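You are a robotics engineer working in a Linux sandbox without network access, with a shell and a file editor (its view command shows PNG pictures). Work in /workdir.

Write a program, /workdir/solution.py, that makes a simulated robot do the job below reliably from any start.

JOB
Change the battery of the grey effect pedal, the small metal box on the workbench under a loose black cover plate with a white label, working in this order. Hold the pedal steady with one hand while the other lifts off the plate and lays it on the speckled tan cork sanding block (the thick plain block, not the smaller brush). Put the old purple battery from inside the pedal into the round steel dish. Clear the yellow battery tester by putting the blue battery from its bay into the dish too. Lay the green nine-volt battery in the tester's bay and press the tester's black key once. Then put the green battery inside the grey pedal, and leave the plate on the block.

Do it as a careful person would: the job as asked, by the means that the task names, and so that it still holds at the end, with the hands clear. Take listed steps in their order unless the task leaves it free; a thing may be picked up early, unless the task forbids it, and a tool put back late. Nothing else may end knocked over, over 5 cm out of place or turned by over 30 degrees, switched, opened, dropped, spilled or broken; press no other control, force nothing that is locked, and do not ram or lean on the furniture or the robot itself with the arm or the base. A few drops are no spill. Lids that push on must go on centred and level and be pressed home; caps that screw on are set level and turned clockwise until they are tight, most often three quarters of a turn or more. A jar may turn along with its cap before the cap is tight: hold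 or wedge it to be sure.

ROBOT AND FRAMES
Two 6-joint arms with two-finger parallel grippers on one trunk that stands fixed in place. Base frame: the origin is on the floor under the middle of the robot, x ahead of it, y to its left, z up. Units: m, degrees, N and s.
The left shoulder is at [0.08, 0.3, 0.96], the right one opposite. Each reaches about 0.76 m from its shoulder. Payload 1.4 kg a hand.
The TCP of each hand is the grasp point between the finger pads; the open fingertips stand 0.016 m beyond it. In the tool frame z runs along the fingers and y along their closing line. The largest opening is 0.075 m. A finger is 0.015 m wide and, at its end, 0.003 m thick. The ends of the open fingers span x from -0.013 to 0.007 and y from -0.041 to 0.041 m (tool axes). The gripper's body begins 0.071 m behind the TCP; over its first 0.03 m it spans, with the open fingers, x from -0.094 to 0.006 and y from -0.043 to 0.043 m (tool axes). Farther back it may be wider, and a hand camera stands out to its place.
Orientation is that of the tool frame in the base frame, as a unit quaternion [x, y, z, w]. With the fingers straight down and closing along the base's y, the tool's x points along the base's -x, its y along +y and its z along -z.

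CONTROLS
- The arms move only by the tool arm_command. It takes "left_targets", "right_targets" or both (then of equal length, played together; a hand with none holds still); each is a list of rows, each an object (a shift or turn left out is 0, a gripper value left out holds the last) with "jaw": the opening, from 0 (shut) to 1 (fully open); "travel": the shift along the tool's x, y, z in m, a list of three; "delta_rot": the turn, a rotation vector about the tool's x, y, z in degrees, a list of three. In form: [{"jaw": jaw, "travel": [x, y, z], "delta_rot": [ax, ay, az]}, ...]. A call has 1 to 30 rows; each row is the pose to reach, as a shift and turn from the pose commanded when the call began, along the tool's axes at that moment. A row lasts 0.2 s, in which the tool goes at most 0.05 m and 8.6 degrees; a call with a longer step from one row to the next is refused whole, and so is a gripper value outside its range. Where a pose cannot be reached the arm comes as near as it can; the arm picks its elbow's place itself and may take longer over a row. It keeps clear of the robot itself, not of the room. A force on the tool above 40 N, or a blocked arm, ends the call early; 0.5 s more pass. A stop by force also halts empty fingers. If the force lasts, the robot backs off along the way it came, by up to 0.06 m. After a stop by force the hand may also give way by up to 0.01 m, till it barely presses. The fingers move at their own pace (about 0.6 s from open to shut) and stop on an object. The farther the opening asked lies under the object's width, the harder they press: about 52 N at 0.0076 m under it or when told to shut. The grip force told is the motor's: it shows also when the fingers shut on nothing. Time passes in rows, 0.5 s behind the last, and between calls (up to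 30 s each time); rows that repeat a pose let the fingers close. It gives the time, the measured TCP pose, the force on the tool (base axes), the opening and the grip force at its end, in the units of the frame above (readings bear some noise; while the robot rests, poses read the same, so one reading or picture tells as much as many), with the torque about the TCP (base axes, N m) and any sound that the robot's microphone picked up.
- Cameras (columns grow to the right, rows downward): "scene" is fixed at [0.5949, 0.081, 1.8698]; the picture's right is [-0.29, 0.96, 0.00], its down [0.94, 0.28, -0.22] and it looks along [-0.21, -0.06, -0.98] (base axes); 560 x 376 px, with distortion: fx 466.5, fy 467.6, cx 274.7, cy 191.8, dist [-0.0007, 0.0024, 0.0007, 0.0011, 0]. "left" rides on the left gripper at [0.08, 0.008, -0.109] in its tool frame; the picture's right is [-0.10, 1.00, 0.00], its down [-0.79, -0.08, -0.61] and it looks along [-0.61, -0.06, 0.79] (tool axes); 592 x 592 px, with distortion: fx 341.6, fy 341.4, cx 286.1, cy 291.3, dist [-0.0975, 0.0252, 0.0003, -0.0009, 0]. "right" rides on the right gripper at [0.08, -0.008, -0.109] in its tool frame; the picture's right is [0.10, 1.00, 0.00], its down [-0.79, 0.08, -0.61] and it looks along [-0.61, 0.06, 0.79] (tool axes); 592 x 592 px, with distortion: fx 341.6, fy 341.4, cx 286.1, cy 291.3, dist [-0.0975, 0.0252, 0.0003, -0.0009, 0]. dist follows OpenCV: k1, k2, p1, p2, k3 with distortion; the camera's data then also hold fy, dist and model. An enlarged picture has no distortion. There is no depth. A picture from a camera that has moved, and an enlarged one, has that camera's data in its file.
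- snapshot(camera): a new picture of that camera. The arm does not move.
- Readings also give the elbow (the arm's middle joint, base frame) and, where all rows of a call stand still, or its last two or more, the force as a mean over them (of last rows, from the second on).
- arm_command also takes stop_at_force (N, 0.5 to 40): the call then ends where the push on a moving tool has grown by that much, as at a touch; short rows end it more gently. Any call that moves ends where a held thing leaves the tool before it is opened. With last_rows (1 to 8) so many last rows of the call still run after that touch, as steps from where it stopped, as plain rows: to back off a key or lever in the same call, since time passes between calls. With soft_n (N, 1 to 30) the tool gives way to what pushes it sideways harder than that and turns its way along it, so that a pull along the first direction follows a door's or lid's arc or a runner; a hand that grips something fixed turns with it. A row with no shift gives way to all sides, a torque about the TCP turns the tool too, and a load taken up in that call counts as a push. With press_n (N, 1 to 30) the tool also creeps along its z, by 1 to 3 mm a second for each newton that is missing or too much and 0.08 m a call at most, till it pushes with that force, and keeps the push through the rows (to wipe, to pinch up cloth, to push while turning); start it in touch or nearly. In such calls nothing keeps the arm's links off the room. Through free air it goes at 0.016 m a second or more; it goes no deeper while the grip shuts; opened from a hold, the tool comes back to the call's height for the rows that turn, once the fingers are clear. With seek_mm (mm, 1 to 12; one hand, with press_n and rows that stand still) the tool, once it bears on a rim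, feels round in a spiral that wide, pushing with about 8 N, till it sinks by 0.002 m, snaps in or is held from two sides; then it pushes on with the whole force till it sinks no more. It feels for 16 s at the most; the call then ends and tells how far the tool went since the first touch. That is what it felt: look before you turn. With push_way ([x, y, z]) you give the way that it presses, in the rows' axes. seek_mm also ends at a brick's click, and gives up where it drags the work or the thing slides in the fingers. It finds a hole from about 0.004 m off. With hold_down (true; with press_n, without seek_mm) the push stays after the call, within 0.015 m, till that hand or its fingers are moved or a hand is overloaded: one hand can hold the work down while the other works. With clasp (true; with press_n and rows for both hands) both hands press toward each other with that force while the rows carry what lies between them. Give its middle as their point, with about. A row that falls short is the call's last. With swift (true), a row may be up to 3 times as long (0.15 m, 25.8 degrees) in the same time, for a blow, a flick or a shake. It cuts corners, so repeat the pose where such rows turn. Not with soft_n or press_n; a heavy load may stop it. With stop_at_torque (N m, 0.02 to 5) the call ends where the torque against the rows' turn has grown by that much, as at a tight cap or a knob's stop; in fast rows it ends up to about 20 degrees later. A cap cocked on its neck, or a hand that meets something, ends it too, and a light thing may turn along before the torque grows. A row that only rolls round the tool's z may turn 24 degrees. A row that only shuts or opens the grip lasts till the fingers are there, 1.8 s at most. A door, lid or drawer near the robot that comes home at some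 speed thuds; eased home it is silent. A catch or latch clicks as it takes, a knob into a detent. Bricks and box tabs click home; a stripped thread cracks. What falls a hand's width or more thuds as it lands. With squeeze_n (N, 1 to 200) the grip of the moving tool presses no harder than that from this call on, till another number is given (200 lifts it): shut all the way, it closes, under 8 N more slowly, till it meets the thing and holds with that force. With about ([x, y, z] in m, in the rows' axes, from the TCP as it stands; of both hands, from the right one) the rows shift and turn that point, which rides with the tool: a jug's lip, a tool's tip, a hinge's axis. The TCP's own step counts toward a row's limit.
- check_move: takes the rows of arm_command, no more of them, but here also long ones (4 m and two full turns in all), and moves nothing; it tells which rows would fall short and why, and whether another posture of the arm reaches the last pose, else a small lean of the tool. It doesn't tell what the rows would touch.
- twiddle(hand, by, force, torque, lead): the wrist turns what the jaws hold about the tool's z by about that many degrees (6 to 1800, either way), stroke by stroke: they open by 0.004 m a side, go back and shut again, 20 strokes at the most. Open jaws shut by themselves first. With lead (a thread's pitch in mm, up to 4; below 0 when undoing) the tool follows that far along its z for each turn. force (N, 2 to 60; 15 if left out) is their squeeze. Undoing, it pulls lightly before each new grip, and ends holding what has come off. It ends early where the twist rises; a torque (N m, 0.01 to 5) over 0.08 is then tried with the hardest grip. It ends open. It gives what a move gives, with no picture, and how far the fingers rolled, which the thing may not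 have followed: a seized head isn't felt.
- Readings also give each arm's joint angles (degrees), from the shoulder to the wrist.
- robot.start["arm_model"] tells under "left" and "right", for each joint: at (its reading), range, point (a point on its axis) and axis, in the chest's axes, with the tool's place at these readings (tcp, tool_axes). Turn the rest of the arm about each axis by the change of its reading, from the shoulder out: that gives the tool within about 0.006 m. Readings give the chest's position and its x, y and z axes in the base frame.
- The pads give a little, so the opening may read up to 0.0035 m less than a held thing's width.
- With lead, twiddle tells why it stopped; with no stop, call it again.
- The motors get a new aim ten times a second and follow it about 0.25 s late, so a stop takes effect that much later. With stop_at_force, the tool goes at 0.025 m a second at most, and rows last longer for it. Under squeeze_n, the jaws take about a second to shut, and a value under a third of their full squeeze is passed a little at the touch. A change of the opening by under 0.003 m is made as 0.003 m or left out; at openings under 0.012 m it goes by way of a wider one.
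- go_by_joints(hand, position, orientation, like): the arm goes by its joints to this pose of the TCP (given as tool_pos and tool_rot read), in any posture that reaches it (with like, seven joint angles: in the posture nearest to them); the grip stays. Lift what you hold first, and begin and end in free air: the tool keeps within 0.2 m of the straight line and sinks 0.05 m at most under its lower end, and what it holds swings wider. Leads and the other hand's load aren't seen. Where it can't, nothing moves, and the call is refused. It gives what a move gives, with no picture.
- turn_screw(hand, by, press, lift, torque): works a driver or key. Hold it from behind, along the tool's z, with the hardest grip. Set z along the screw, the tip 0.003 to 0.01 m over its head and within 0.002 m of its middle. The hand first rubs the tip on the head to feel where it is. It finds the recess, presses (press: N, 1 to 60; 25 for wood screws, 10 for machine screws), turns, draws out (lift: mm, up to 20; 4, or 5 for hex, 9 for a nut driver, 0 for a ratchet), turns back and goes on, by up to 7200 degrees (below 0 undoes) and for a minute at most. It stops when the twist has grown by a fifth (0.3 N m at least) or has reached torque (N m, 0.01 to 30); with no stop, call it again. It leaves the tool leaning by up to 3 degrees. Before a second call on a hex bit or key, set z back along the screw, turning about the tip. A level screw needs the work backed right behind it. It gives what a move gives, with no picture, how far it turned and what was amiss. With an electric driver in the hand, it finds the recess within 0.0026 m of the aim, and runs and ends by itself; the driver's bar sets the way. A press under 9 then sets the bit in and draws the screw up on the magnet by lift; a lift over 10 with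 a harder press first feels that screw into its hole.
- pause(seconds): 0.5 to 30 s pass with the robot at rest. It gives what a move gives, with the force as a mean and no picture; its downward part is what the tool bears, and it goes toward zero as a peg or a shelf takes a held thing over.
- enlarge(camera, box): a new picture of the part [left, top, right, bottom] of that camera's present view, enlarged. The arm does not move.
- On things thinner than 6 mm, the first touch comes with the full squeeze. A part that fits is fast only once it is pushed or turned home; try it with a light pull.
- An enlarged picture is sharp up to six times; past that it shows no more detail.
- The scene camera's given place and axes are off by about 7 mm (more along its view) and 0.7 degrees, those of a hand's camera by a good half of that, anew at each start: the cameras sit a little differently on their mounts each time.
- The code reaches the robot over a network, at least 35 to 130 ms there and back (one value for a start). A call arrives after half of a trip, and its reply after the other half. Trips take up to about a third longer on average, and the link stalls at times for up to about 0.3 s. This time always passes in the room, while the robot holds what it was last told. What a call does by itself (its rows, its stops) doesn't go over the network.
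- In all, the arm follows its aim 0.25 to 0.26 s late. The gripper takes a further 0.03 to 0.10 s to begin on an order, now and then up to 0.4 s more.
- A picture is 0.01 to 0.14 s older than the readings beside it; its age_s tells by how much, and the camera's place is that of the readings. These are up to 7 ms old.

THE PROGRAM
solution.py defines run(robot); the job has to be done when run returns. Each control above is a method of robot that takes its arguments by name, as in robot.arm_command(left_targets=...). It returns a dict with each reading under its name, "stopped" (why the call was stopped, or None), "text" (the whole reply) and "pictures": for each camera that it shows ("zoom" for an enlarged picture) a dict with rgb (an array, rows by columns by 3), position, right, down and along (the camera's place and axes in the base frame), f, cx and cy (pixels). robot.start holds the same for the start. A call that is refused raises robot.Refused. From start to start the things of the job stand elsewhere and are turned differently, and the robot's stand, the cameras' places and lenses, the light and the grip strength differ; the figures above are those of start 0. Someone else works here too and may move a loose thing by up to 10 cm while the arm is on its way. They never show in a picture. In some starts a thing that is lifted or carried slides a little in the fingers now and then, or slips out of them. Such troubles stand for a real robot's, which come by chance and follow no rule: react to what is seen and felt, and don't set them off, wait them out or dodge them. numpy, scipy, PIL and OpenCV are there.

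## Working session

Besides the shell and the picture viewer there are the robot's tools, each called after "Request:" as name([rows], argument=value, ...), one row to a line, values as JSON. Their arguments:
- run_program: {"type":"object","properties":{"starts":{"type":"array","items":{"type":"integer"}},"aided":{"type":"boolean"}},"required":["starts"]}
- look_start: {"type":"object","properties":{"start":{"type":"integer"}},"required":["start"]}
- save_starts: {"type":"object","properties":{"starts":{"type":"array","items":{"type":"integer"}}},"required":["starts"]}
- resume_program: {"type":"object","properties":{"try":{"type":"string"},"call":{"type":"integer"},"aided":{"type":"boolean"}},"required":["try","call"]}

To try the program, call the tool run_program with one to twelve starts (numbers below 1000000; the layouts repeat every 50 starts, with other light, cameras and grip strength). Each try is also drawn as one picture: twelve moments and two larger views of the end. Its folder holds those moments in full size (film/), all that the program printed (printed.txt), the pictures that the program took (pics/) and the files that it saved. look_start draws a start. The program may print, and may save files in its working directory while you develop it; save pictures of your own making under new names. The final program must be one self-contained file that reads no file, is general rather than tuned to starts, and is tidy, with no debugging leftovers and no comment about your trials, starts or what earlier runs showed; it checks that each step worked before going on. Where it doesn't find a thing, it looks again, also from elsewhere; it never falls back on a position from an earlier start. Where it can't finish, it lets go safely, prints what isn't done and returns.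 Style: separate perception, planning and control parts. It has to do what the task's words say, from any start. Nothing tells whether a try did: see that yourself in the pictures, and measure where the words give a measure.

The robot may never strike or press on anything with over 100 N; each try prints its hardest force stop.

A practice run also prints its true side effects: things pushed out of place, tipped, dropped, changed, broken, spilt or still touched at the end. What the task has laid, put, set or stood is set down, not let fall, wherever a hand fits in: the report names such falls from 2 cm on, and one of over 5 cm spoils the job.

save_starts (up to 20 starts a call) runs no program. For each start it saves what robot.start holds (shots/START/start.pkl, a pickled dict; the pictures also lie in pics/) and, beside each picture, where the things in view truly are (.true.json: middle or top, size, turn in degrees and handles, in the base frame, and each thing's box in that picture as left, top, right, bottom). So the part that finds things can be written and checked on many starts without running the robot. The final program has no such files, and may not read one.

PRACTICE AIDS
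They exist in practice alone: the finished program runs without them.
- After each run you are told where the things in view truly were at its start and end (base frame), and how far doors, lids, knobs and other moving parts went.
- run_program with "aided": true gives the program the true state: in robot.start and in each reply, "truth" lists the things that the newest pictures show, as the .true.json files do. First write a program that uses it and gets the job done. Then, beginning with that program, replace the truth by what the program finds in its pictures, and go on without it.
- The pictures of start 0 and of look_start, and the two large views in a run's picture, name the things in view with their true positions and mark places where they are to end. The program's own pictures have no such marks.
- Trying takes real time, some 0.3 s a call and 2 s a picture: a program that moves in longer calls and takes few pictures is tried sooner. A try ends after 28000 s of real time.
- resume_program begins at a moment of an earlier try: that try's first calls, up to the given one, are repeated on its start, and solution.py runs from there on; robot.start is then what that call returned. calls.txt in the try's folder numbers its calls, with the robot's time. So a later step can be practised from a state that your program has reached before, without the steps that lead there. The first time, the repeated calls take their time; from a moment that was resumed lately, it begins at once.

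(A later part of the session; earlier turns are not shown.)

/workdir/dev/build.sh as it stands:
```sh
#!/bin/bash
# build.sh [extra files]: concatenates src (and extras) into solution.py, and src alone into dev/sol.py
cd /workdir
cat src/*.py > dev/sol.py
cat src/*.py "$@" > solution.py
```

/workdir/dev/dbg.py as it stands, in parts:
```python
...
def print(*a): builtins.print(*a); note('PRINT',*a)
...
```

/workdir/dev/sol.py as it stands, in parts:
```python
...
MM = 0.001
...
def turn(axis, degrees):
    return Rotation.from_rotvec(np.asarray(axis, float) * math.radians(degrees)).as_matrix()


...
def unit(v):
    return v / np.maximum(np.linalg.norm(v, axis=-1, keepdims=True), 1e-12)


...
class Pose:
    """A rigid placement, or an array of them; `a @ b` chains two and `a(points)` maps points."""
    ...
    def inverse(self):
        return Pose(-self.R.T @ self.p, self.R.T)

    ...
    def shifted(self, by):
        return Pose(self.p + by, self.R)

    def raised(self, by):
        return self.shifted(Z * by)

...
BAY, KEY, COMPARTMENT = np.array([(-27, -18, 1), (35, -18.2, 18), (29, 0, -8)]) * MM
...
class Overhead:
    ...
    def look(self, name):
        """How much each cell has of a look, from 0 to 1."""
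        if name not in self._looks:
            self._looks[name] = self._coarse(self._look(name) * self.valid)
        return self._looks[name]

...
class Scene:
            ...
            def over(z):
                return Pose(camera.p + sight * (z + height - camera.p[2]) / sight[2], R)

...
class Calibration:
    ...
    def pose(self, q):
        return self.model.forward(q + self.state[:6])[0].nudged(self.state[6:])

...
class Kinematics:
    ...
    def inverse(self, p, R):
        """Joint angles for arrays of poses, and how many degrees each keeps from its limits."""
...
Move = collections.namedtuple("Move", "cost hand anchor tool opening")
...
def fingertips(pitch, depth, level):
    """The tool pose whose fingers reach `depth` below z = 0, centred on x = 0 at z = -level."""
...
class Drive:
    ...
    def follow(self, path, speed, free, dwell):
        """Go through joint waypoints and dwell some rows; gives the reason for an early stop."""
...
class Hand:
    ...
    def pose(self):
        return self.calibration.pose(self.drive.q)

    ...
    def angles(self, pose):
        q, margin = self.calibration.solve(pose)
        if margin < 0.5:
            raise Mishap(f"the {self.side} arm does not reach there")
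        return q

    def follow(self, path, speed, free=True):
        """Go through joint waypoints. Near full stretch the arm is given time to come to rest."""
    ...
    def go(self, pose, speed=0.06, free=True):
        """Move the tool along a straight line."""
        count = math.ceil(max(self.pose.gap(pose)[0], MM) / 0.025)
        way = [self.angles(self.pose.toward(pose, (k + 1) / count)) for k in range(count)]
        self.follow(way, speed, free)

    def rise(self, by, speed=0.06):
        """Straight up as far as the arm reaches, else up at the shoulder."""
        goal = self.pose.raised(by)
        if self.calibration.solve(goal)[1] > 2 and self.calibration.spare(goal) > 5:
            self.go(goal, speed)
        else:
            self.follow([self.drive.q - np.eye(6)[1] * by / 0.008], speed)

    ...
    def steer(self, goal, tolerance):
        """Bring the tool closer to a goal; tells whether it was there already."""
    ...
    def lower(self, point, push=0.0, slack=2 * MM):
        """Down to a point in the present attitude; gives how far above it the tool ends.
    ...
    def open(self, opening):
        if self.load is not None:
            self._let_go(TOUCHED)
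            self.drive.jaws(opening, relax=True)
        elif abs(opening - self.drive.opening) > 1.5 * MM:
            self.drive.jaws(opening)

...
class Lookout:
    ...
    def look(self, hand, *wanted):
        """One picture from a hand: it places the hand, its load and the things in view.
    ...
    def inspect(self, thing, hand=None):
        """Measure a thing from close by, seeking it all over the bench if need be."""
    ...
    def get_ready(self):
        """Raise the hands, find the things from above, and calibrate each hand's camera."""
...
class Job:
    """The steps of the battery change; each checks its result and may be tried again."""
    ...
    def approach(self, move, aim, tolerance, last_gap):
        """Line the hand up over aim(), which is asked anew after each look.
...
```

Request:
run_program(starts=[230,33,37,183], aided=true)

```text
start 230: the program ran to its end; ended at 314 s after 219 calls; force stops 0; side effects: none; picture: runs/045_start230/film.png
truly, at the start (base frame, m): grey effect pedal middle [0.52, 0.03, 0.904], turned 0.0 degrees; pedal base plate middle [0.495, 0.036, 0.929], turned 0.0 degrees; sanding block middle [0.444, 0.219, 0.895], turned -169.0 degrees; old nine-volt battery middle [0.548, 0.029, 0.904], turned -90.0 degrees; steel parts dish middle [0.6, 0.2, 0.901], turned -90.0 degrees; blue nine-volt battery middle [0.552, -0.125, 0.902], turned -90.0 degrees; green nine-volt battery middle [0.49, -0.13, 0.888], turned 142.0 degrees; tester bay top [0.552, -0.123, 0.894], turned -90.0 degrees; battery test key middle [0.552, -0.185, 0.909], slid to -0.0 (shut 0.0, open 0.002); battery tester middle [0.57, -0.15, 0.893], turned -90.0 degrees; top bench drawer middle [0.585, -0.57, 0.76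], slid to 0.0 (shut 0.0, open 0.36); pot holding block middle [0.725, 0.355, 0.895], turned -90.0 degrees; red hookup wire middle [0.725, 0.338, 0.908], turned -90.0 degrees; volume pot middle [0.725, 0.37, 0.903], turned -90.0 degrees; desoldering wick middle [0.741, 0.214, 0.884], turned -20.0 degrees; red plectrum middle [0.714, 0.145, 0.881], turned -60.0 degrees
truly, at the end (base frame, m): grey effect pedal middle [0.52, 0.03, 0.904], turned 0.0 degrees; pedal base plate middle [0.495, 0.036, 0.929], turned 0.0 degrees; sanding block middle [0.444, 0.219, 0.895], turned -169.0 degrees; old nine-volt battery middle [0.548, 0.029, 0.904], turned -90.0 degrees; steel parts dish middle [0.6, 0.2, 0.901], turned -90.0 degrees; blue nine-volt battery middle [0.591, -0.112, 0.902], turned -75.0 degrees; green nine-volt battery middle [0.49, -0.13, 0.888], turned 142.0 degrees; tester bay top [0.589, -0.112, 0.894], turned -75.0 degrees; battery test key middle [0.605, -0.171, 0.909], slid to -0.0 (shut 0.0, open 0.002); battery tester middle [0.613, -0.133, 0.893], turned -75.0 degrees; grey pedal jack middle [0.496, -0.009, 0.902], turned to 0.0 degrees (shut 0.0, open 8.0); spare guitar neck middle [0.728, -0.409, 0.89], turned -90.0 degrees; blue plectrum middle [0.71, 0.109, 0.881], turned 10.0 degrees; wire offcut middle [0.782, 0.09, 0.882], turned -50.0 degrees; white scratchplate middle [0.902, -0.27, 0.881], turned -90.0 degrees; red plectrum middle [0.714, 0.145, 0.881], turned -60.0 degrees
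truly, parts that move: battery test key slides from 0 (shut) to 2 (open) mm: -0 at the start, -0 to 2 on the way, -0 at the end; top bench drawer slides from 0 (shut) to 360 (open) mm: 0 at the start, 0 to 0 on the way, 0 at the end; grey pedal jack turns from 0 (shut) to 8 (open) degrees: 0 at the start, 0 to 0 on the way, 0 at the end
15 20 0.025 12 spare 22 1(-1,-2.3) 1(-0,-2.1) 1(-0,-2.6) 1(2,-2.3) 2(1,-2.0) 1(0,-2.0) 1(2,-2.2) 1(-0,-2.2)
0 20 0.025 12 spare 19 1(1,-1.3) 1(1,-1.6) 1(-0,-1.9) 1(0,-1.6) 1(3,-1.7) 1(2,-1.6) 1(1,-1.5) 1(-1,-2.0)
15 30 0.025 12 spare 44 3(4,-2.4) 1(3,-1.4) 3(5,-2.4) 2(7,-2.7) 2(3,-4.5) 0(4,-5.7) 0(1,-7.5) 0(1,-7.6)
15 20 0.012 12 spare 22 the tester is not where it was
15 20 0.025 18 spare 17 2(1,-2.0) 2(0,-2.1) 2(-1,-2.1) 1(-2,-2.1) 2(-3,-2.1) 1(-1,-2.1) 1(-2,-2.1) 2(-1,-2.3)
15 30 0.025 18 spare 37 1(8,-2.4) 1(12,-4.7) 0(7,-9.8) 0(0,-19.2) 0(-0,-15.8) 0(1,-15.3) 0(-1,-20.7) 0(1,-15.7)
real time 217

start 33: the program ran to its end; ended at 341 s after 219 calls; force stops 1, the hardest at 40 N; side effects: none; picture: runs/045_start33/film.png
truly, at the start (base frame, m): grey effect pedal middle [0.52, 0.03, 0.904], turned 0.0 degrees; pedal base plate middle [0.495, 0.036, 0.929], turned 0.0 degrees; sanding block middle [0.445, 0.135, 0.895], turned 32.0 degrees; old nine-volt battery middle [0.548, 0.029, 0.904], turned -90.0 degrees; steel parts dish middle [0.607, 0.154, 0.901], turned 180.0 degrees; blue nine-volt battery middle [0.552, -0.125, 0.902], turned -90.0 degrees; green nine-volt battery middle [0.432, -0.099, 0.888], turned 47.0 degrees; tester bay top [0.552, -0.123, 0.894], turned -90.0 degrees; battery test key middle [0.552, -0.185, 0.909], slid to -0.0 (shut 0.0, open 0.002); battery tester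 middle [0.57, -0.15, 0.893], turned -90.0 degrees; top bench drawer middle [0.585, -0.57, 0.76], slid to 0.0 (shut 0.0, open 0.36); desoldering wick middle [0.741, 0.214, 0.884], turned -20.0 degrees; red plectrum middle [0.714, 0.145, 0.881], turned -60.0 degrees; spare guitar neck middle [0.728, -0.409, 0.89], turned -90.0 degrees; blue plectrum middle [0.71, 0.109, 0.881], turned 10.0 degrees
truly, at the end (base frame, m): grey effect pedal middle [0.52, 0.03, 0.904], turned 0.0 degrees; pedal base plate middle [0.495, 0.036, 0.929], turned 0.0 degrees; sanding block middle [0.445, 0.135, 0.895], turned 32.0 degrees; old nine-volt battery middle [0.548, 0.029, 0.904], turned -90.0 degrees; steel parts dish middle [0.607, 0.154, 0.901], turned 180.0 degrees; blue nine-volt battery middle [0.591, -0.113, 0.902], turned -73.0 degrees; green nine-volt battery middle [0.432, -0.099, 0.888], turned 47.0 degrees; tester bay top [0.59, -0.112, 0.894], turned -73.0 degrees; battery test key middle [0.607, -0.171, 0.909], slid to -0.0 (shut 0.0, open 0.002); battery tester middle [0.614, -0.132, 0.893], turned -73.0 degrees; grey pedal jack middle [0.496, -0.009, 0.902], turned to 0.0 degrees (shut 0.0, open 8.0); spare guitar neck middle [0.728, -0.409, 0.89], turned -90.0 degrees; blue plectrum middle [0.71, 0.109, 0.881], turned 10.0 degrees; wire offcut middle [0.782, 0.09, 0.882], turned -50.0 degrees; white scratchplate middle [0.902, -0.27, 0.881], turned -90.0 degrees; red plectrum middle [0.714, 0.145, 0.881], turned -60.0 degrees
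truly, parts that move: battery test key slides from 0 (shut) to 2 (open) mm: -0 at the start, -0 to 2 on the way, -0 at the end; top bench drawer slides from 0 (shut) to 360 (open) mm: 0 at the start, 0 to 0 on the way, 0 at the end; grey pedal jack turns from 0 (shut) to 8 (open) degrees: 0 at the start, 0 to 0 on the way, 0 at the end
15 20 0.025 12 spare 27 1(1,-1.5) 1(2,-1.6) 1(0,-1.2) 1(-0,-1.3) 1(0,-1.2) 1(-0,-1.3) 1(0,-1.5) 1(-0,-1.3)
0 20 0.025 12 spare 23 1(0,-1.7) 1(-1,-2.1) 1(-0,-1.8) 1(3,-1.7) 1(1,-1.9) 1(1,-2.2) 1(2,-1.8) 1(1,-2.3)
15 30 0.025 12 spare 44 2(4,-2.7) 2(5,-2.9) 1(8,-3.5) 0(7,-5.9) 0(1,-7.0) 0(2,-9.5) 0(0,-10.1) 0(1,-8.7)
15 20 0.012 12 spare 22 the tester is not where it was
15 20 0.025 18 spare 9 3(0,-2.3) 1(0,-2.1) 2(2,-2.0) 2(2,-1.9) 1(-1,-2.6) 1(-0,-2.3) 2(-0,-2.6) 11!(2,-0.7)
15 30 0.025 18 spare 35 1(9,-2.3) 1(7,-4.4) 0(5,-7.0) 0(4,-9.8) 0(-0,-18.9) 0(4,-10.9) 0(-1,-21.3) 0(-1,-19.1)
real time 233

start 37: the program ran to its end; ended at 362 s after 268 calls; force stops 0; side effects: none; picture: runs/045_start37/film.png
truly, at the start (base frame, m): grey effect pedal middle [0.52, 0.03, 0.904], turned 0.0 degrees; pedal base plate middle [0.495, 0.036, 0.929], turned 0.0 degrees; sanding block middle [0.435, 0.199, 0.895], turned -169.0 degrees; old nine-volt battery middle [0.548, 0.029, 0.904], turned -90.0 degrees; steel parts dish middle [0.6, 0.2, 0.901], turned -90.0 degrees; blue nine-volt battery middle [0.552, -0.125, 0.902], turned -90.0 degrees; green nine-volt battery middle [0.469, -0.079, 0.888], turned -149.0 degrees; tester bay top [0.552, -0.123, 0.894], turned -90.0 degrees; battery test key middle [0.552, -0.185, 0.909], slid to -0.0 (shut 0.0, open 0.002); battery tester middle [0.57, -0.15, 0.893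], turned -90.0 degrees; grey pedal jack middle [0.496, -0.009, 0.902], turned to 0.0 degrees (shut 0.0, open 8.0); top bench drawer middle [0.585, -0.57, 0.76], slid to 0.0 (shut 0.0, open 0.36); pot holding block middle [0.725, 0.355, 0.895], turned -90.0 degrees; red hookup wire middle [0.725, 0.338, 0.908], turned -90.0 degrees; volume pot middle [0.725, 0.37, 0.903], turned -90.0 degrees; desoldering wick middle [0.741, 0.214, 0.884], turned -20.0 degrees
truly, at the end (base frame, m): grey effect pedal middle [0.52, 0.03, 0.904], turned 0.0 degrees; pedal base plate middle [0.495, 0.036, 0.929], turned 0.0 degrees; sanding block middle [0.435, 0.199, 0.895], turned -169.0 degrees; old nine-volt battery middle [0.548, 0.029, 0.904], turned -90.0 degrees; steel parts dish middle [0.6, 0.2, 0.901], turned -90.0 degrees; blue nine-volt battery middle [0.587, -0.113, 0.902], turned -74.0 degrees; green nine-volt battery middle [0.469, -0.079, 0.888], turned -149.0 degrees; tester bay top [0.585, -0.112, 0.894], turned -74.0 degrees; battery test key middle [0.602, -0.171, 0.909], slid to -0.0 (shut 0.0, open 0.002); battery tester middle [0.609, -0.133, 0.893], turned -74.0 degrees; grey pedal jack middle [0.496, -0.009, 0.902], turned to 0.0 degrees (shut 0.0, open 8.0); spare guitar neck middle [0.728, -0.409, 0.89], turned -90.0 degrees; blue plectrum middle [0.71, 0.109, 0.881], turned 10.0 degrees; wire offcut middle [0.782, 0.09, 0.882], turned -50.0 degrees; white scratchplate middle [0.902, -0.27, 0.881], turned -90.0 degrees; red plectrum middle [0.714, 0.145, 0.881], turned -60.0 degrees
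truly, parts that move: battery test key slides from 0 (shut) to 2 (open) mm: -0 at the start, -0 to 2 on the way, -0 at the end; grey pedal jack turns from 0 (shut) to 8 (open) degrees: 0 at the start, 0 to 0 on the way, 0 at the end; top bench drawer slides from 0 (shut) to 360 (open) mm: 0 at the start, 0 to 0 on the way, 0 at the end
15 20 0.025 12 spare 22 1(0,-1.3) 1(-1,-0.8) 1(1,-1.1) 1(0,-0.6) 1(-0,-1.0) 1(1,-1.1) 1(-0,-1.3) 1(0,-1.8)
0 20 0.025 12 spare 24 1(-0,-0.9) 1(1,-1.3) 1(1,-1.1) 1(0,-0.8) 1(0,-1.4) 1(-1,-1.2) 1(2,-1.0) 1(0,-0.9)
15 30 0.025 12 spare 51 2(4,-2.8) 2(4,-2.6) 2(4,-2.7) 2(3,-3.7) 1(3,-5.2) 0(2,-5.7) 0(3,-5.3) 0(1,-5.9)
15 20 0.012 12 spare 15 1(-1,-1.2) 1(-1,-1.2) 2(1,-0.4) 1(-0,-1.0) 1(1,-1.5) 1(-1,-1.5) 1(1,-0.9) 2(-0,-1.2)
15 20 0.025 18 spare 19 2(-1,-1.1) 1(0,-1.7) 1(-1,-1.5) 2(-0,-1.2) 1(0,-1.3) 1(1,-1.4) 2(0,-1.2) 2(2,-1.4)
15 30 0.025 18 spare 36 2(12,-1.1) 1(10,-3.4) 0(9,-7.2) 0(-1,-21.1) 0(0,-20.0) 0(1,-17.5) 0(-1,-18.0) 0(0,-18.5)
real time 255

start 183: the program ran to its end; ended at 344 s after 232 calls; force stops 0; side effects: none; picture: runs/045_start183/film.png
truly, at the start (base frame, m): grey effect pedal middle [0.52, 0.03, 0.904], turned 0.0 degrees; pedal base plate middle [0.495, 0.036, 0.929], turned 0.0 degrees; sanding block middle [0.445, 0.135, 0.895], turned 32.0 degrees; old nine-volt battery middle [0.548, 0.029, 0.904], turned -90.0 degrees; steel parts dish middle [0.607, 0.154, 0.901], turned 180.0 degrees; blue nine-volt battery middle [0.552, -0.125, 0.902], turned -90.0 degrees; green nine-volt battery middle [0.432, -0.099, 0.888], turned 47.0 degrees; tester bay top [0.552, -0.123, 0.894], turned -90.0 degrees; battery test key middle [0.552, -0.185, 0.909], slid to -0.0 (shut 0.0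, open 0.002); battery tester middle [0.57, -0.15, 0.893], turned -90.0 degrees; top bench drawer middle [0.585, -0.57, 0.76], slid to 0.0 (shut 0.0, open 0.36); pot holding block middle [0.725, 0.355, 0.895], turned -90.0 degrees; red hookup wire middle [0.725, 0.338, 0.908], turned -90.0 degrees; volume pot middle [0.725, 0.37, 0.903], turned -90.0 degrees; desoldering wick middle [0.741, 0.214, 0.884], turned -20.0 degrees; red plectrum middle [0.714, 0.145, 0.881], turned -60.0 degrees
truly, at the end (base frame, m): grey effect pedal middle [0.52, 0.03, 0.904], turned 0.0 degrees; pedal base plate middle [0.495, 0.036, 0.929], turned 0.0 degrees; sanding block middle [0.445, 0.135, 0.895], turned 32.0 degrees; old nine-volt battery middle [0.548, 0.029, 0.904], turned -90.0 degrees; steel parts dish middle [0.607, 0.154, 0.901], turned 180.0 degrees; blue nine-volt battery middle [0.587, -0.113, 0.902], turned -72.0 degrees; green nine-volt battery middle [0.432, -0.099, 0.888], turned 47.0 degrees; tester bay top [0.586, -0.111, 0.894], turned -73.0 degrees; battery test key middle [0.603, -0.17, 0.909], slid to -0.0 (shut 0.0, open 0.002); battery tester middle [0.61, -0.132, 0.893], turned -73.0 degrees; grey pedal jack middle [0.496, -0.009, 0.902], turned to 0.0 degrees (shut 0.0, open 8.0); spare guitar neck middle [0.728, -0.409, 0.89], turned -90.0 degrees; blue plectrum middle [0.71, 0.109, 0.881], turned 10.0 degrees; wire offcut middle [0.782, 0.09, 0.882], turned -50.0 degrees; white scratchplate middle [0.902, -0.27, 0.881], turned -90.0 degrees; red plectrum middle [0.714, 0.145, 0.881], turned -60.0 degrees
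truly, parts that move: battery test key slides from 0 (shut) to 2 (open) mm: -0 at the start, -0 to 2 on the way, -0 at the end; top bench drawer slides from 0 (shut) to 360 (open) mm: 0 at the start, 0 to 0 on the way, 0 at the end; grey pedal jack turns from 0 (shut) to 8 (open) degrees: 0 at the start, 0 to 0 on the way, 0 at the end
15 20 0.025 12 spare 25 1(1,-2.6) 1(1,-2.2) 1(1,-2.3) 1(2,-2.3) 1(-0,-2.4) 1(2,-2.1) 1(0,-2.5) 1(1,-2.3)
0 20 0.025 12 spare 22 1(-0,-2.0) 1(0,-2.1) 1(1,-1.9) 1(1,-1.7) 1(-0,-1.8) 1(2,-1.8) 1(-2,-1.9) 1(-0,-1.8)
15 30 0.025 12 spare 45 2(4,-2.7) 1(3,-2.6) 2(6,-2.7) 1(6,-3.9) 0(2,-5.9) 0(2,-5.3) 0(2,-6.9) 0(2,-8.0)
15 20 0.012 12 spare 18 2(2,-2.4) 1(0,-2.7) 1(1,-2.7) 2(1,-2.6) 1(-3,-2.4) 2(-1,-2.4) 1(1,-2.4) 1(-0,-2.3)
15 20 0.025 18 spare 24 1(-2,-2.6) 1(1,-2.6) 2(0,-2.6) 1(2,-2.7) 2(2,-2.5) 2(-0,-2.8) 1(3,-2.6) 1(2,-2.4)
15 30 0.025 18 spare 43 2(10,-2.2) 1(10,-2.2) 0(7,-5.9) 0(6,-10.6) 0(-1,-17.1) 0(0,-14.7) 0(2,-9.3) 0(-0,-15.8)
real time 233
```

```bash
cd /workdir && cat > dev/keytest.py <<'E'
def main(spy):
    job=Job(spy); job.lookout.get_ready(); tester=job.scene.tester
    job.lookout.inspect(tester); hand=job.crew.right
    for yaw,pitch,push,back in ((15,20,12,.7),(15,20,18,.7),(15,20,18,1.0),(15,20,18,.4),(15,20,24,.7),(15,30,12,1.0),(15,30,18,1.0),(15,30,18,1.4)):
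        tool=tester.pose.inverse()@Pose(tester.pose(KEY),turn(Z,yaw))@fingertips(pitch,0.0,-MM)
        move=Move(0,hand,tester,tool,0.0); hand.open(0.0); res=[]
        try:
            job.approach(move,lambda:tester.pose@move.tool,1.2*MM,9*MM)
            t0=np.array(spy.truth['tester']['centre'])
            for k in range(7):
                goal=tester.pose@move.tool
                if k:
                    for _ in range(3):
                        if hand.steer(goal.raised(9*MM),1.2*MM): break
                hand.drive.sounds.clear()
                ahead=unit(goal.R[:,2]*[1,1,0])
                try: hand.follow([hand.angles(Pose(goal.p-Z*2*MM,hand.pose.R)),hand.angles(Pose(goal.p-Z*push*MM-ahead*back*(push-2)*MM,hand.pose.R))],0.025,free=False); s=''
                except Blocked: s='!'; hand.open(0.01); hand.open(0.0)
                off=(hand.pose.p-goal.p)*1e3
                n=sum(x.count('click') for x in hand.drive.sounds); hand.drive.sounds.clear()
                hand.rise(0.02); m=sum(x.count('click') for x in hand.drive.sounds)
                res.append(f"{n}{'+%d'%m if m else ''}{s}({off[0]:.0f},{off[2]:.1f})")
                hand.lower(goal.raised(9*MM).p,slack=np.inf)
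            job.lookout.look(hand,tester); res.append(str((np.array(spy.truth['tester']['centre'])-t0)[:2]*1e3))
        except Mishap as e: res.append(str(e.args[0])[:40])
        print(yaw,pitch,push,back,*res)
        hand.rise(0.04)
E
dev/build.sh dev/dbg.py dev/keytest.py
```

```text
(no output)
```

Request:
run_program(starts=[230,33,183], aided=true)

```text
start 230: the program ran to its end; ended at 420 s after 289 calls; force stops 1, the hardest at 40 N; side effects: none; picture: runs/046_start230/film.png
truly, at the start (base frame, m): grey effect pedal middle [0.52, 0.03, 0.904], turned 0.0 degrees; pedal base plate middle [0.495, 0.036, 0.929], turned 0.0 degrees; sanding block middle [0.444, 0.219, 0.895], turned -169.0 degrees; old nine-volt battery middle [0.548, 0.029, 0.904], turned -90.0 degrees; steel parts dish middle [0.6, 0.2, 0.901], turned -90.0 degrees; blue nine-volt battery middle [0.552, -0.125, 0.902], turned -90.0 degrees; green nine-volt battery middle [0.49, -0.13, 0.888], turned 142.0 degrees; tester bay top [0.552, -0.123, 0.894], turned -90.0 degrees; battery test key middle [0.552, -0.185, 0.909], slid to -0.0 (shut 0.0, open 0.002); battery tester middle [0.57, -0.15, 0.893], turned -90.0 degrees; top bench drawer middle [0.585, -0.57, 0.76], slid to 0.0 (shut 0.0, open 0.36); pot holding block middle [0.725, 0.355, 0.895], turned -90.0 degrees; red hookup wire middle [0.725, 0.338, 0.908], turned -90.0 degrees; volume pot middle [0.725, 0.37, 0.903], turned -90.0 degrees; desoldering wick middle [0.741, 0.214, 0.884], turned -20.0 degrees; red plectrum middle [0.714, 0.145, 0.881], turned -60.0 degrees
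truly, at the end (base frame, m): grey effect pedal middle [0.52, 0.03, 0.904], turned 0.0 degrees; pedal base plate middle [0.495, 0.036, 0.929], turned 0.0 degrees; sanding block middle [0.444, 0.219, 0.895], turned -169.0 degrees; old nine-volt battery middle [0.548, 0.029, 0.904], turned -90.0 degrees; steel parts dish middle [0.6, 0.2, 0.901], turned -90.0 degrees; blue nine-volt battery middle [0.55, -0.126, 0.902], turned -92.0 degrees; green nine-volt battery middle [0.49, -0.13, 0.888], turned 142.0 degrees; tester bay top [0.55, -0.124, 0.894], turned -92.0 degrees; battery test key middle [0.547, -0.186, 0.909], slid to -0.0 (shut 0.0, open 0.002); battery tester middle [0.567, -0.151, 0.893], turned -92.0 degrees; grey pedal jack middle [0.496, -0.009, 0.902], turned to 0.0 degrees (shut 0.0, open 8.0); spare guitar neck middle [0.728, -0.409, 0.89], turned -90.0 degrees; blue plectrum middle [0.71, 0.109, 0.881], turned 10.0 degrees; wire offcut middle [0.782, 0.09, 0.882], turned -50.0 degrees; white scratchplate middle [0.902, -0.27, 0.881], turned -90.0 degrees; red plectrum middle [0.714, 0.145, 0.881], turned -60.0 degrees
truly, parts that move: battery test key slides from 0 (shut) to 2 (open) mm: -0 at the start, -0 to 2 on the way, -0 at the end; top bench drawer slides from 0 (shut) to 360 (open) mm: 0 at the start, 0 to 0 on the way, 0 at the end; grey pedal jack turns from 0 (shut) to 8 (open) degrees: 0 at the start, 0 to 0 on the way, 0 at the end
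15 20 12 0.7 1(-1,-0.9) 1(-2,-1.3) 1(-2,-1.6) 1(-0,-1.0) 9!(1,-0.8) 1(-1,-1.5) 1(-1,-1.7) [0. 0.]
15 20 18 0.7 2(-0,-2.9) 1(0,-2.8) 2(-2,-3.4) 2(-1,-3.1) 2(-2,-3.0) 1(-2,-3.1) 1(-1,-3.0) [0. 0.]
15 20 18 1.0 1(-1,-1.8) 1(-2,-1.5) 2(-2,-1.7) 1(-2,-2.0) 1(-2,-1.6) 1(-2,-1.8) 1(-2,-1.9) [0. 0.]
15 20 18 0.4 1(-1,-2.3) 1(-0,-2.1) 1(1,-2.5) 1(-0,-2.1) 1(0,-2.4) 1(0,-2.4) 1(-1,-2.3) [0. 0.]
15 20 24 0.7 1(-3,-2.1) 1(-3,-2.2) 1(-2,-2.1) 1(-2,-2.3) 1(-2,-2.2) 1(-2,-2.3) 1(-1,-2.0) [0. 0.]
15 30 12 1.0 1(2,-1.4) 1(-1,-1.8) 1(-1,-1.3) 1(-1,-1.5) 1(-0,-1.2) 1(0,-2.0) 1(0,-1.5) [0. 0.]
15 30 18 1.0 1(-1,-2.2) 1(1,-2.5) 1(-2,-2.1) 1(-1,-1.9) 1(-1,-2.0) 1(-1,-2.3) 1(-2,-2.1) [0. 0.]
15 30 18 1.4 4(-6,-1.7) 4(-5,-2.2) 3(-6,-2.2) 2(-4,-2.3) 2(-5,-2.2) 3(-6,-2.6) 4(-6,-2.4) [-3. -1.]
real time 264

start 33: the program ran to its end; ended at 416 s after 284 calls; force stops 0; side effects: none; picture: runs/046_start33/film.png
truly, at the start (base frame, m): grey effect pedal middle [0.52, 0.03, 0.904], turned 0.0 degrees; pedal base plate middle [0.495, 0.036, 0.929], turned 0.0 degrees; sanding block middle [0.445, 0.135, 0.895], turned 32.0 degrees; old nine-volt battery middle [0.548, 0.029, 0.904], turned -90.0 degrees; steel parts dish middle [0.607, 0.154, 0.901], turned 180.0 degrees; blue nine-volt battery middle [0.552, -0.125, 0.902], turned -90.0 degrees; green nine-volt battery middle [0.432, -0.099, 0.888], turned 47.0 degrees; tester bay top [0.552, -0.123, 0.894], turned -90.0 degrees; battery test key middle [0.552, -0.185, 0.909], slid to -0.0 (shut 0.0, open 0.002); battery tester middle [0.57, -0.15, 0.893], turned -90.0 degrees; top bench drawer middle [0.585, -0.57, 0.76], slid to 0.0 (shut 0.0, open 0.36); desoldering wick middle [0.741, 0.214, 0.884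], turned -20.0 degrees; red plectrum middle [0.714, 0.145, 0.881], turned -60.0 degrees; spare guitar neck middle [0.728, -0.409, 0.89], turned -90.0 degrees; blue plectrum middle [0.71, 0.109, 0.881], turned 10.0 degrees
truly, at the end (base frame, m): grey effect pedal middle [0.52, 0.03, 0.904], turned 0.0 degrees; pedal base plate middle [0.495, 0.036, 0.929], turned 0.0 degrees; sanding block middle [0.445, 0.135, 0.895], turned 32.0 degrees; old nine-volt battery middle [0.548, 0.029, 0.904], turned -90.0 degrees; steel parts dish middle [0.607, 0.154, 0.901], turned 180.0 degrees; blue nine-volt battery middle [0.539, -0.131, 0.902], turned -100.0 degrees; green nine-volt battery middle [0.432, -0.099, 0.888], turned 47.0 degrees; tester bay top [0.538, -0.129, 0.894], turned -99.0 degrees; battery test key middle [0.528, -0.189, 0.909], slid to -0.0 (shut 0.0, open 0.002); battery tester middle [0.551, -0.157, 0.893], turned -99.0 degrees; grey pedal jack middle [0.496, -0.009, 0.902], turned to 0.0 degrees (shut 0.0, open 8.0); spare guitar neck middle [0.728, -0.409, 0.89], turned -90.0 degrees; blue plectrum middle [0.71, 0.109, 0.881], turned 10.0 degrees; wire offcut middle [0.782, 0.09, 0.882], turned -50.0 degrees; white scratchplate middle [0.902, -0.27, 0.881], turned -90.0 degrees; red plectrum middle [0.714, 0.145, 0.881], turned -60.0 degrees
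truly, parts that move: battery test key slides from 0 (shut) to 2 (open) mm: -0 at the start, -0 to 2 on the way, -0 at the end; top bench drawer slides from 0 (shut) to 360 (open) mm: 0 at the start, 0 to 0 on the way, 0 at the end; grey pedal jack turns from 0 (shut) to 8 (open) degrees: 0 at the start, 0 to 0 on the way, 0 at the end
15 20 12 0.7 1(-2,-1.8) 1(-0,-1.2) 1(-0,-1.4) 1(-1,-1.4) 1(-0,-1.7) 1(-0,-1.4) 1(-1,-1.7) [0. 0.]
15 20 18 0.7 1(-1,-2.7) 1(-2,-2.9) 1(-1,-2.5) 1(-0,-2.5) 1(-1,-2.3) 1(-0,-2.3) 1(-1,-2.5) [0. 0.]
15 20 18 1.0 1(-2,-2.0) 1(-1,-2.3) 2(-0,-2.1) 1(-1,-2.0) 1(-1,-2.1) 1(-1,-2.0) 1(-1,-1.7) [0. 0.]
15 20 18 0.4 1(-0,-2.8) 1(-1,-2.6) 1(-2,-3.0) 1(-2,-2.8) 1(-0,-2.9) 1(-1,-2.9) 1(-0,-2.7) [0. 0.]
15 20 24 0.7 1(-2,-4.6) 1(-1,-4.5) 1(-1,-4.3) 1(-1,-4.3) 1(-1,-4.7) 1(-1,-4.6) 1(-2,-4.5) [0. 0.]
15 30 12 1.0 1(-0,-2.4) 1(-0,-2.6) 1(1,-2.1) 1(-1,-2.1) 1(-0,-2.6) 1(-0,-2.1) 1(-1,-2.8) [0. 0.]
15 30 18 1.0 1(-1,-2.9) 1(-1,-3.2) 1(0,-2.9) 1(-1,-3.2) 1(-1,-3.1) 2(-2,-3.5) 1(-1,-3.1) [0. 0.]
15 30 18 1.4 4(-6,-2.9) 4(-8,-2.4) 4(-7,-2.8) 4(-7,-2.5) 0(-8,-5.6) 0(-6,-5.5) 0(-9,-5.5) [-19.  -7.]
real time 257

start 183: the program ran to its end; ended at 431 s after 282 calls; force stops 0; side effects: none; picture: runs/046_start183/film.png
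truly, at the start (base frame, m): grey effect pedal middle [0.52, 0.03, 0.904], turned 0.0 degrees; pedal base plate middle [0.495, 0.036, 0.929], turned 0.0 degrees; sanding block middle [0.445, 0.135, 0.895], turned 32.0 degrees; old nine-volt battery middle [0.548, 0.029, 0.904], turned -90.0 degrees; steel parts dish middle [0.607, 0.154, 0.901], turned 180.0 degrees; blue nine-volt battery middle [0.552, -0.125, 0.902], turned -90.0 degrees; green nine-volt battery middle [0.432, -0.099, 0.888], turned 47.0 degrees; tester bay top [0.552, -0.123, 0.894], turned -90.0 degrees; battery test key middle [0.552, -0.185, 0.909], slid to -0.0 (shut 0.0, open 0.002); battery tester middle [0.57, -0.15, 0.893], turned -90.0 degrees; top bench drawer middle [0.585, -0.57, 0.76], slid to 0.0 (shut 0.0, open 0.36); pot holding block middle [0.725, 0.355, 0.895], turned -90.0 degrees; red hookup wire middle [0.725, 0.338, 0.908], turned -90.0 degrees; volume pot middle [0.725, 0.37, 0.903], turned -90.0 degrees; desoldering wick middle [0.741, 0.214, 0.884], turned -20.0 degrees; red plectrum middle [0.714, 0.145, 0.881], turned -60.0 degrees
truly, at the end (base frame, m): grey effect pedal middle [0.52, 0.03, 0.904], turned 0.0 degrees; pedal base plate middle [0.495, 0.036, 0.929], turned 0.0 degrees; sanding block middle [0.445, 0.135, 0.895], turned 32.0 degrees; old nine-volt battery middle [0.548, 0.029, 0.904], turned -90.0 degrees; steel parts dish middle [0.607, 0.154, 0.901], turned 180.0 degrees; blue nine-volt battery middle [0.539, -0.131, 0.902], turned -101.0 degrees; green nine-volt battery middle [0.432, -0.099, 0.888], turned 47.0 degrees; tester bay top [0.538, -0.128, 0.894], turned -99.0 degrees; battery test key middle [0.527, -0.189, 0.909], slid to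 -0.0 (shut 0.0, open 0.002); battery tester middle [0.551, -0.157, 0.893], turned -99.0 degrees; grey pedal jack middle [0.496, -0.009, 0.902], turned to 0.0 degrees (shut 0.0, open 8.0); spare guitar neck middle [0.728, -0.409, 0.89], turned -90.0 degrees; blue plectrum middle [0.71, 0.109, 0.881], turned 10.0 degrees; wire offcut middle [0.782, 0.09, 0.882], turned -50.0 degrees; white scratchplate middle [0.902, -0.27, 0.881], turned -90.0 degrees; red plectrum middle [0.714, 0.145, 0.881], turned -60.0 degrees
truly, parts that move: battery test key slides from 0 (shut) to 2 (open) mm: -0 at the start, -0 to 2 on the way, -0 at the end; top bench drawer slides from 0 (shut) to 360 (open) mm: 0 at the start, 0 to 0 on the way, 0 at the end; grey pedal jack turns from 0 (shut) to 8 (open) degrees: 0 at the start, 0 to 0 on the way, 0 at the end
15 20 12 0.7 1(-1,-2.7) 1(0,-2.9) 1(1,-2.6) 1(-2,-2.8) 2(-0,-2.7) 2(-1,-3.0) 2(-1,-2.7) [0. 0.]
15 20 18 0.7 1(-1,-3.1) 1(-2,-2.8) 1(-1,-2.7) 1(-2,-3.0) 1(-1,-2.7) 1(-1,-3.3) 1(-1,-2.7) [0. 0.]
15 20 18 1.0 2(-1,-2.1) 1(-1,-2.2) 2(-1,-2.3) 1(-2,-2.2) 1(-1,-2.3) 1(-1,-2.0) 1(-0,-2.4) [0. 0.]
15 20 18 0.4 1(-0,-2.2) 1(-1,-2.5) 1(-1,-2.2) 1(1,-2.0) 1(-1,-2.5) 1(-1,-2.3) 1(-0,-2.3) [0. 0.]
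15 20 24 0.7 1(-2,-3.1) 1(-1,-3.0) 1(1,-2.5) 1(-0,-2.7) 1(-1,-2.7) 2(-1,-2.8) 1(-0,-2.4) [0. 0.]
15 30 12 1.0 1(-0,-2.3) 1(-1,-2.2) 1(-0,-2.5) 1(-1,-2.1) 2(1,-2.0) 1(-1,-2.0) 1(0,-2.0) [0. 0.]
15 30 18 1.0 1(-2,-3.3) 1(-1,-3.6) 1(0,-3.0) 1(0,-3.0) 1(-1,-3.3) 1(-1,-3.3) 1(-0,-3.6) [0. 0.]
15 30 18 1.4 4(-5,-3.3) 4(-7,-3.5) 3(-7,-3.3) 4(-6,-3.3) 0(-7,-6.1) 0(-9,-6.3) 0(-10,-6.5) [-19.  -7.]
real time 267
```

```bash
cd /workdir && cat > dev/keytest.py <<'E'
VARS=[(15,20,12,0,.025,0),(15,20,12,0,.05,0),(15,20,12,0,.11,0),(15,20,12,.4,.025,0),(15,20,12,.4,.05,0),(15,20,16,.5,.05,0),(15,20,8,0,.025,0),(15,20,13,.4,.05,1),(0,20,12,0,.025,0),(0,20,12,.4,.05,0),(-15,20,12,.4,.05,0)]
def main(spy):
    job=Job(spy); job.lookout.get_ready(); tester=job.scene.tester
    job.lookout.inspect(tester); hand=job.crew.right; out=open('keys.txt','w')
    for var in VARS:
        yaw,pitch,push,back,speed,quick=var
        tool=tester.pose.inverse()@Pose(tester.pose(KEY),turn(Z,yaw))@fingertips(pitch,0.0,-MM)
        ahead=turn(Z,yaw)[:,0]
        move=Move(0,hand,tester,tool,0.0); hand.open(0.0); res=[]
        try:
            job.approach(move,lambda:(tester.pose@move.tool).shifted(ahead*back*9*MM),1.2*MM,9*MM)
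            t0=np.array(spy.truth['tester']['centre'])
            for k in range(14):
                goal=tester.pose@move.tool; over=goal.raised(9*MM).shifted(ahead*back*9*MM)
                if k:
                    for _ in range(2):
                        if hand.steer(over,1.5*MM): break
                hand.drive.sounds.clear()
                try:
                    deep=hand.angles(Pose(goal.p-Z*push*MM-ahead*back*push*MM,hand.pose.R))
                    hand.follow([deep]+[hand.angles(over.raised(3*MM))]*quick,speed,free=False); s=''
                except Blocked: s='!'; hand.open(0.01); hand.open(0.0)
                off=(hand.pose.p-goal.p)*1e3
                n=sum(x.count('click') for x in hand.drive.sounds); hand.drive.sounds.clear()
                hand.go(over.raised(6*MM)); m=sum(x.count('click') for x in hand.drive.sounds)
                res.append(f"{n}{'+%d'%m if m else ''}{s}({off[0]:.0f},{off[2]:.1f})")
                hand.lower(over.p,slack=np.inf)
            job.lookout.look(hand,tester); res.append('moved %.0f'%(np.linalg.norm(np.array(spy.truth['tester']['centre'])-t0)*1e3))
        except Mishap as e: res.append(str(e.args[0])[:40])
        builtins.print(var,'|',*res,file=out,flush=True)
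        hand.rise(0.04)
E
dev/build.sh dev/dbg.py dev/keytest.py
cat > dev/keysum.py <<'E'
import sys,glob,re,collections
R=collections.defaultdict(list)
for r in sys.argv[1:]:
  for f in sorted(glob.glob(f'runs/{r}_*/keys.txt')):
    for l in open(f):
        v,res=l.split('|'); R[v].append((re.findall(r'(\d+)(\+\d+)?(!?)\(',res),re.findall(r'moved (\d+)',res)))
for v,L in R.items():
    n=sum(len(a) for a,_ in L)
    print(v,n,'none',[sum(x[0]=='0' for x in a) for a,_ in L],'multi',[sum(int(x[0])>1 or bool(x[1]) for x in a) for a,_ in L],'stops',sum(x[2]=='!' for a,_ in L for x in a),'moved',[m and int(m[0]) for _,m in L])
E
```

```text
(no output)
```

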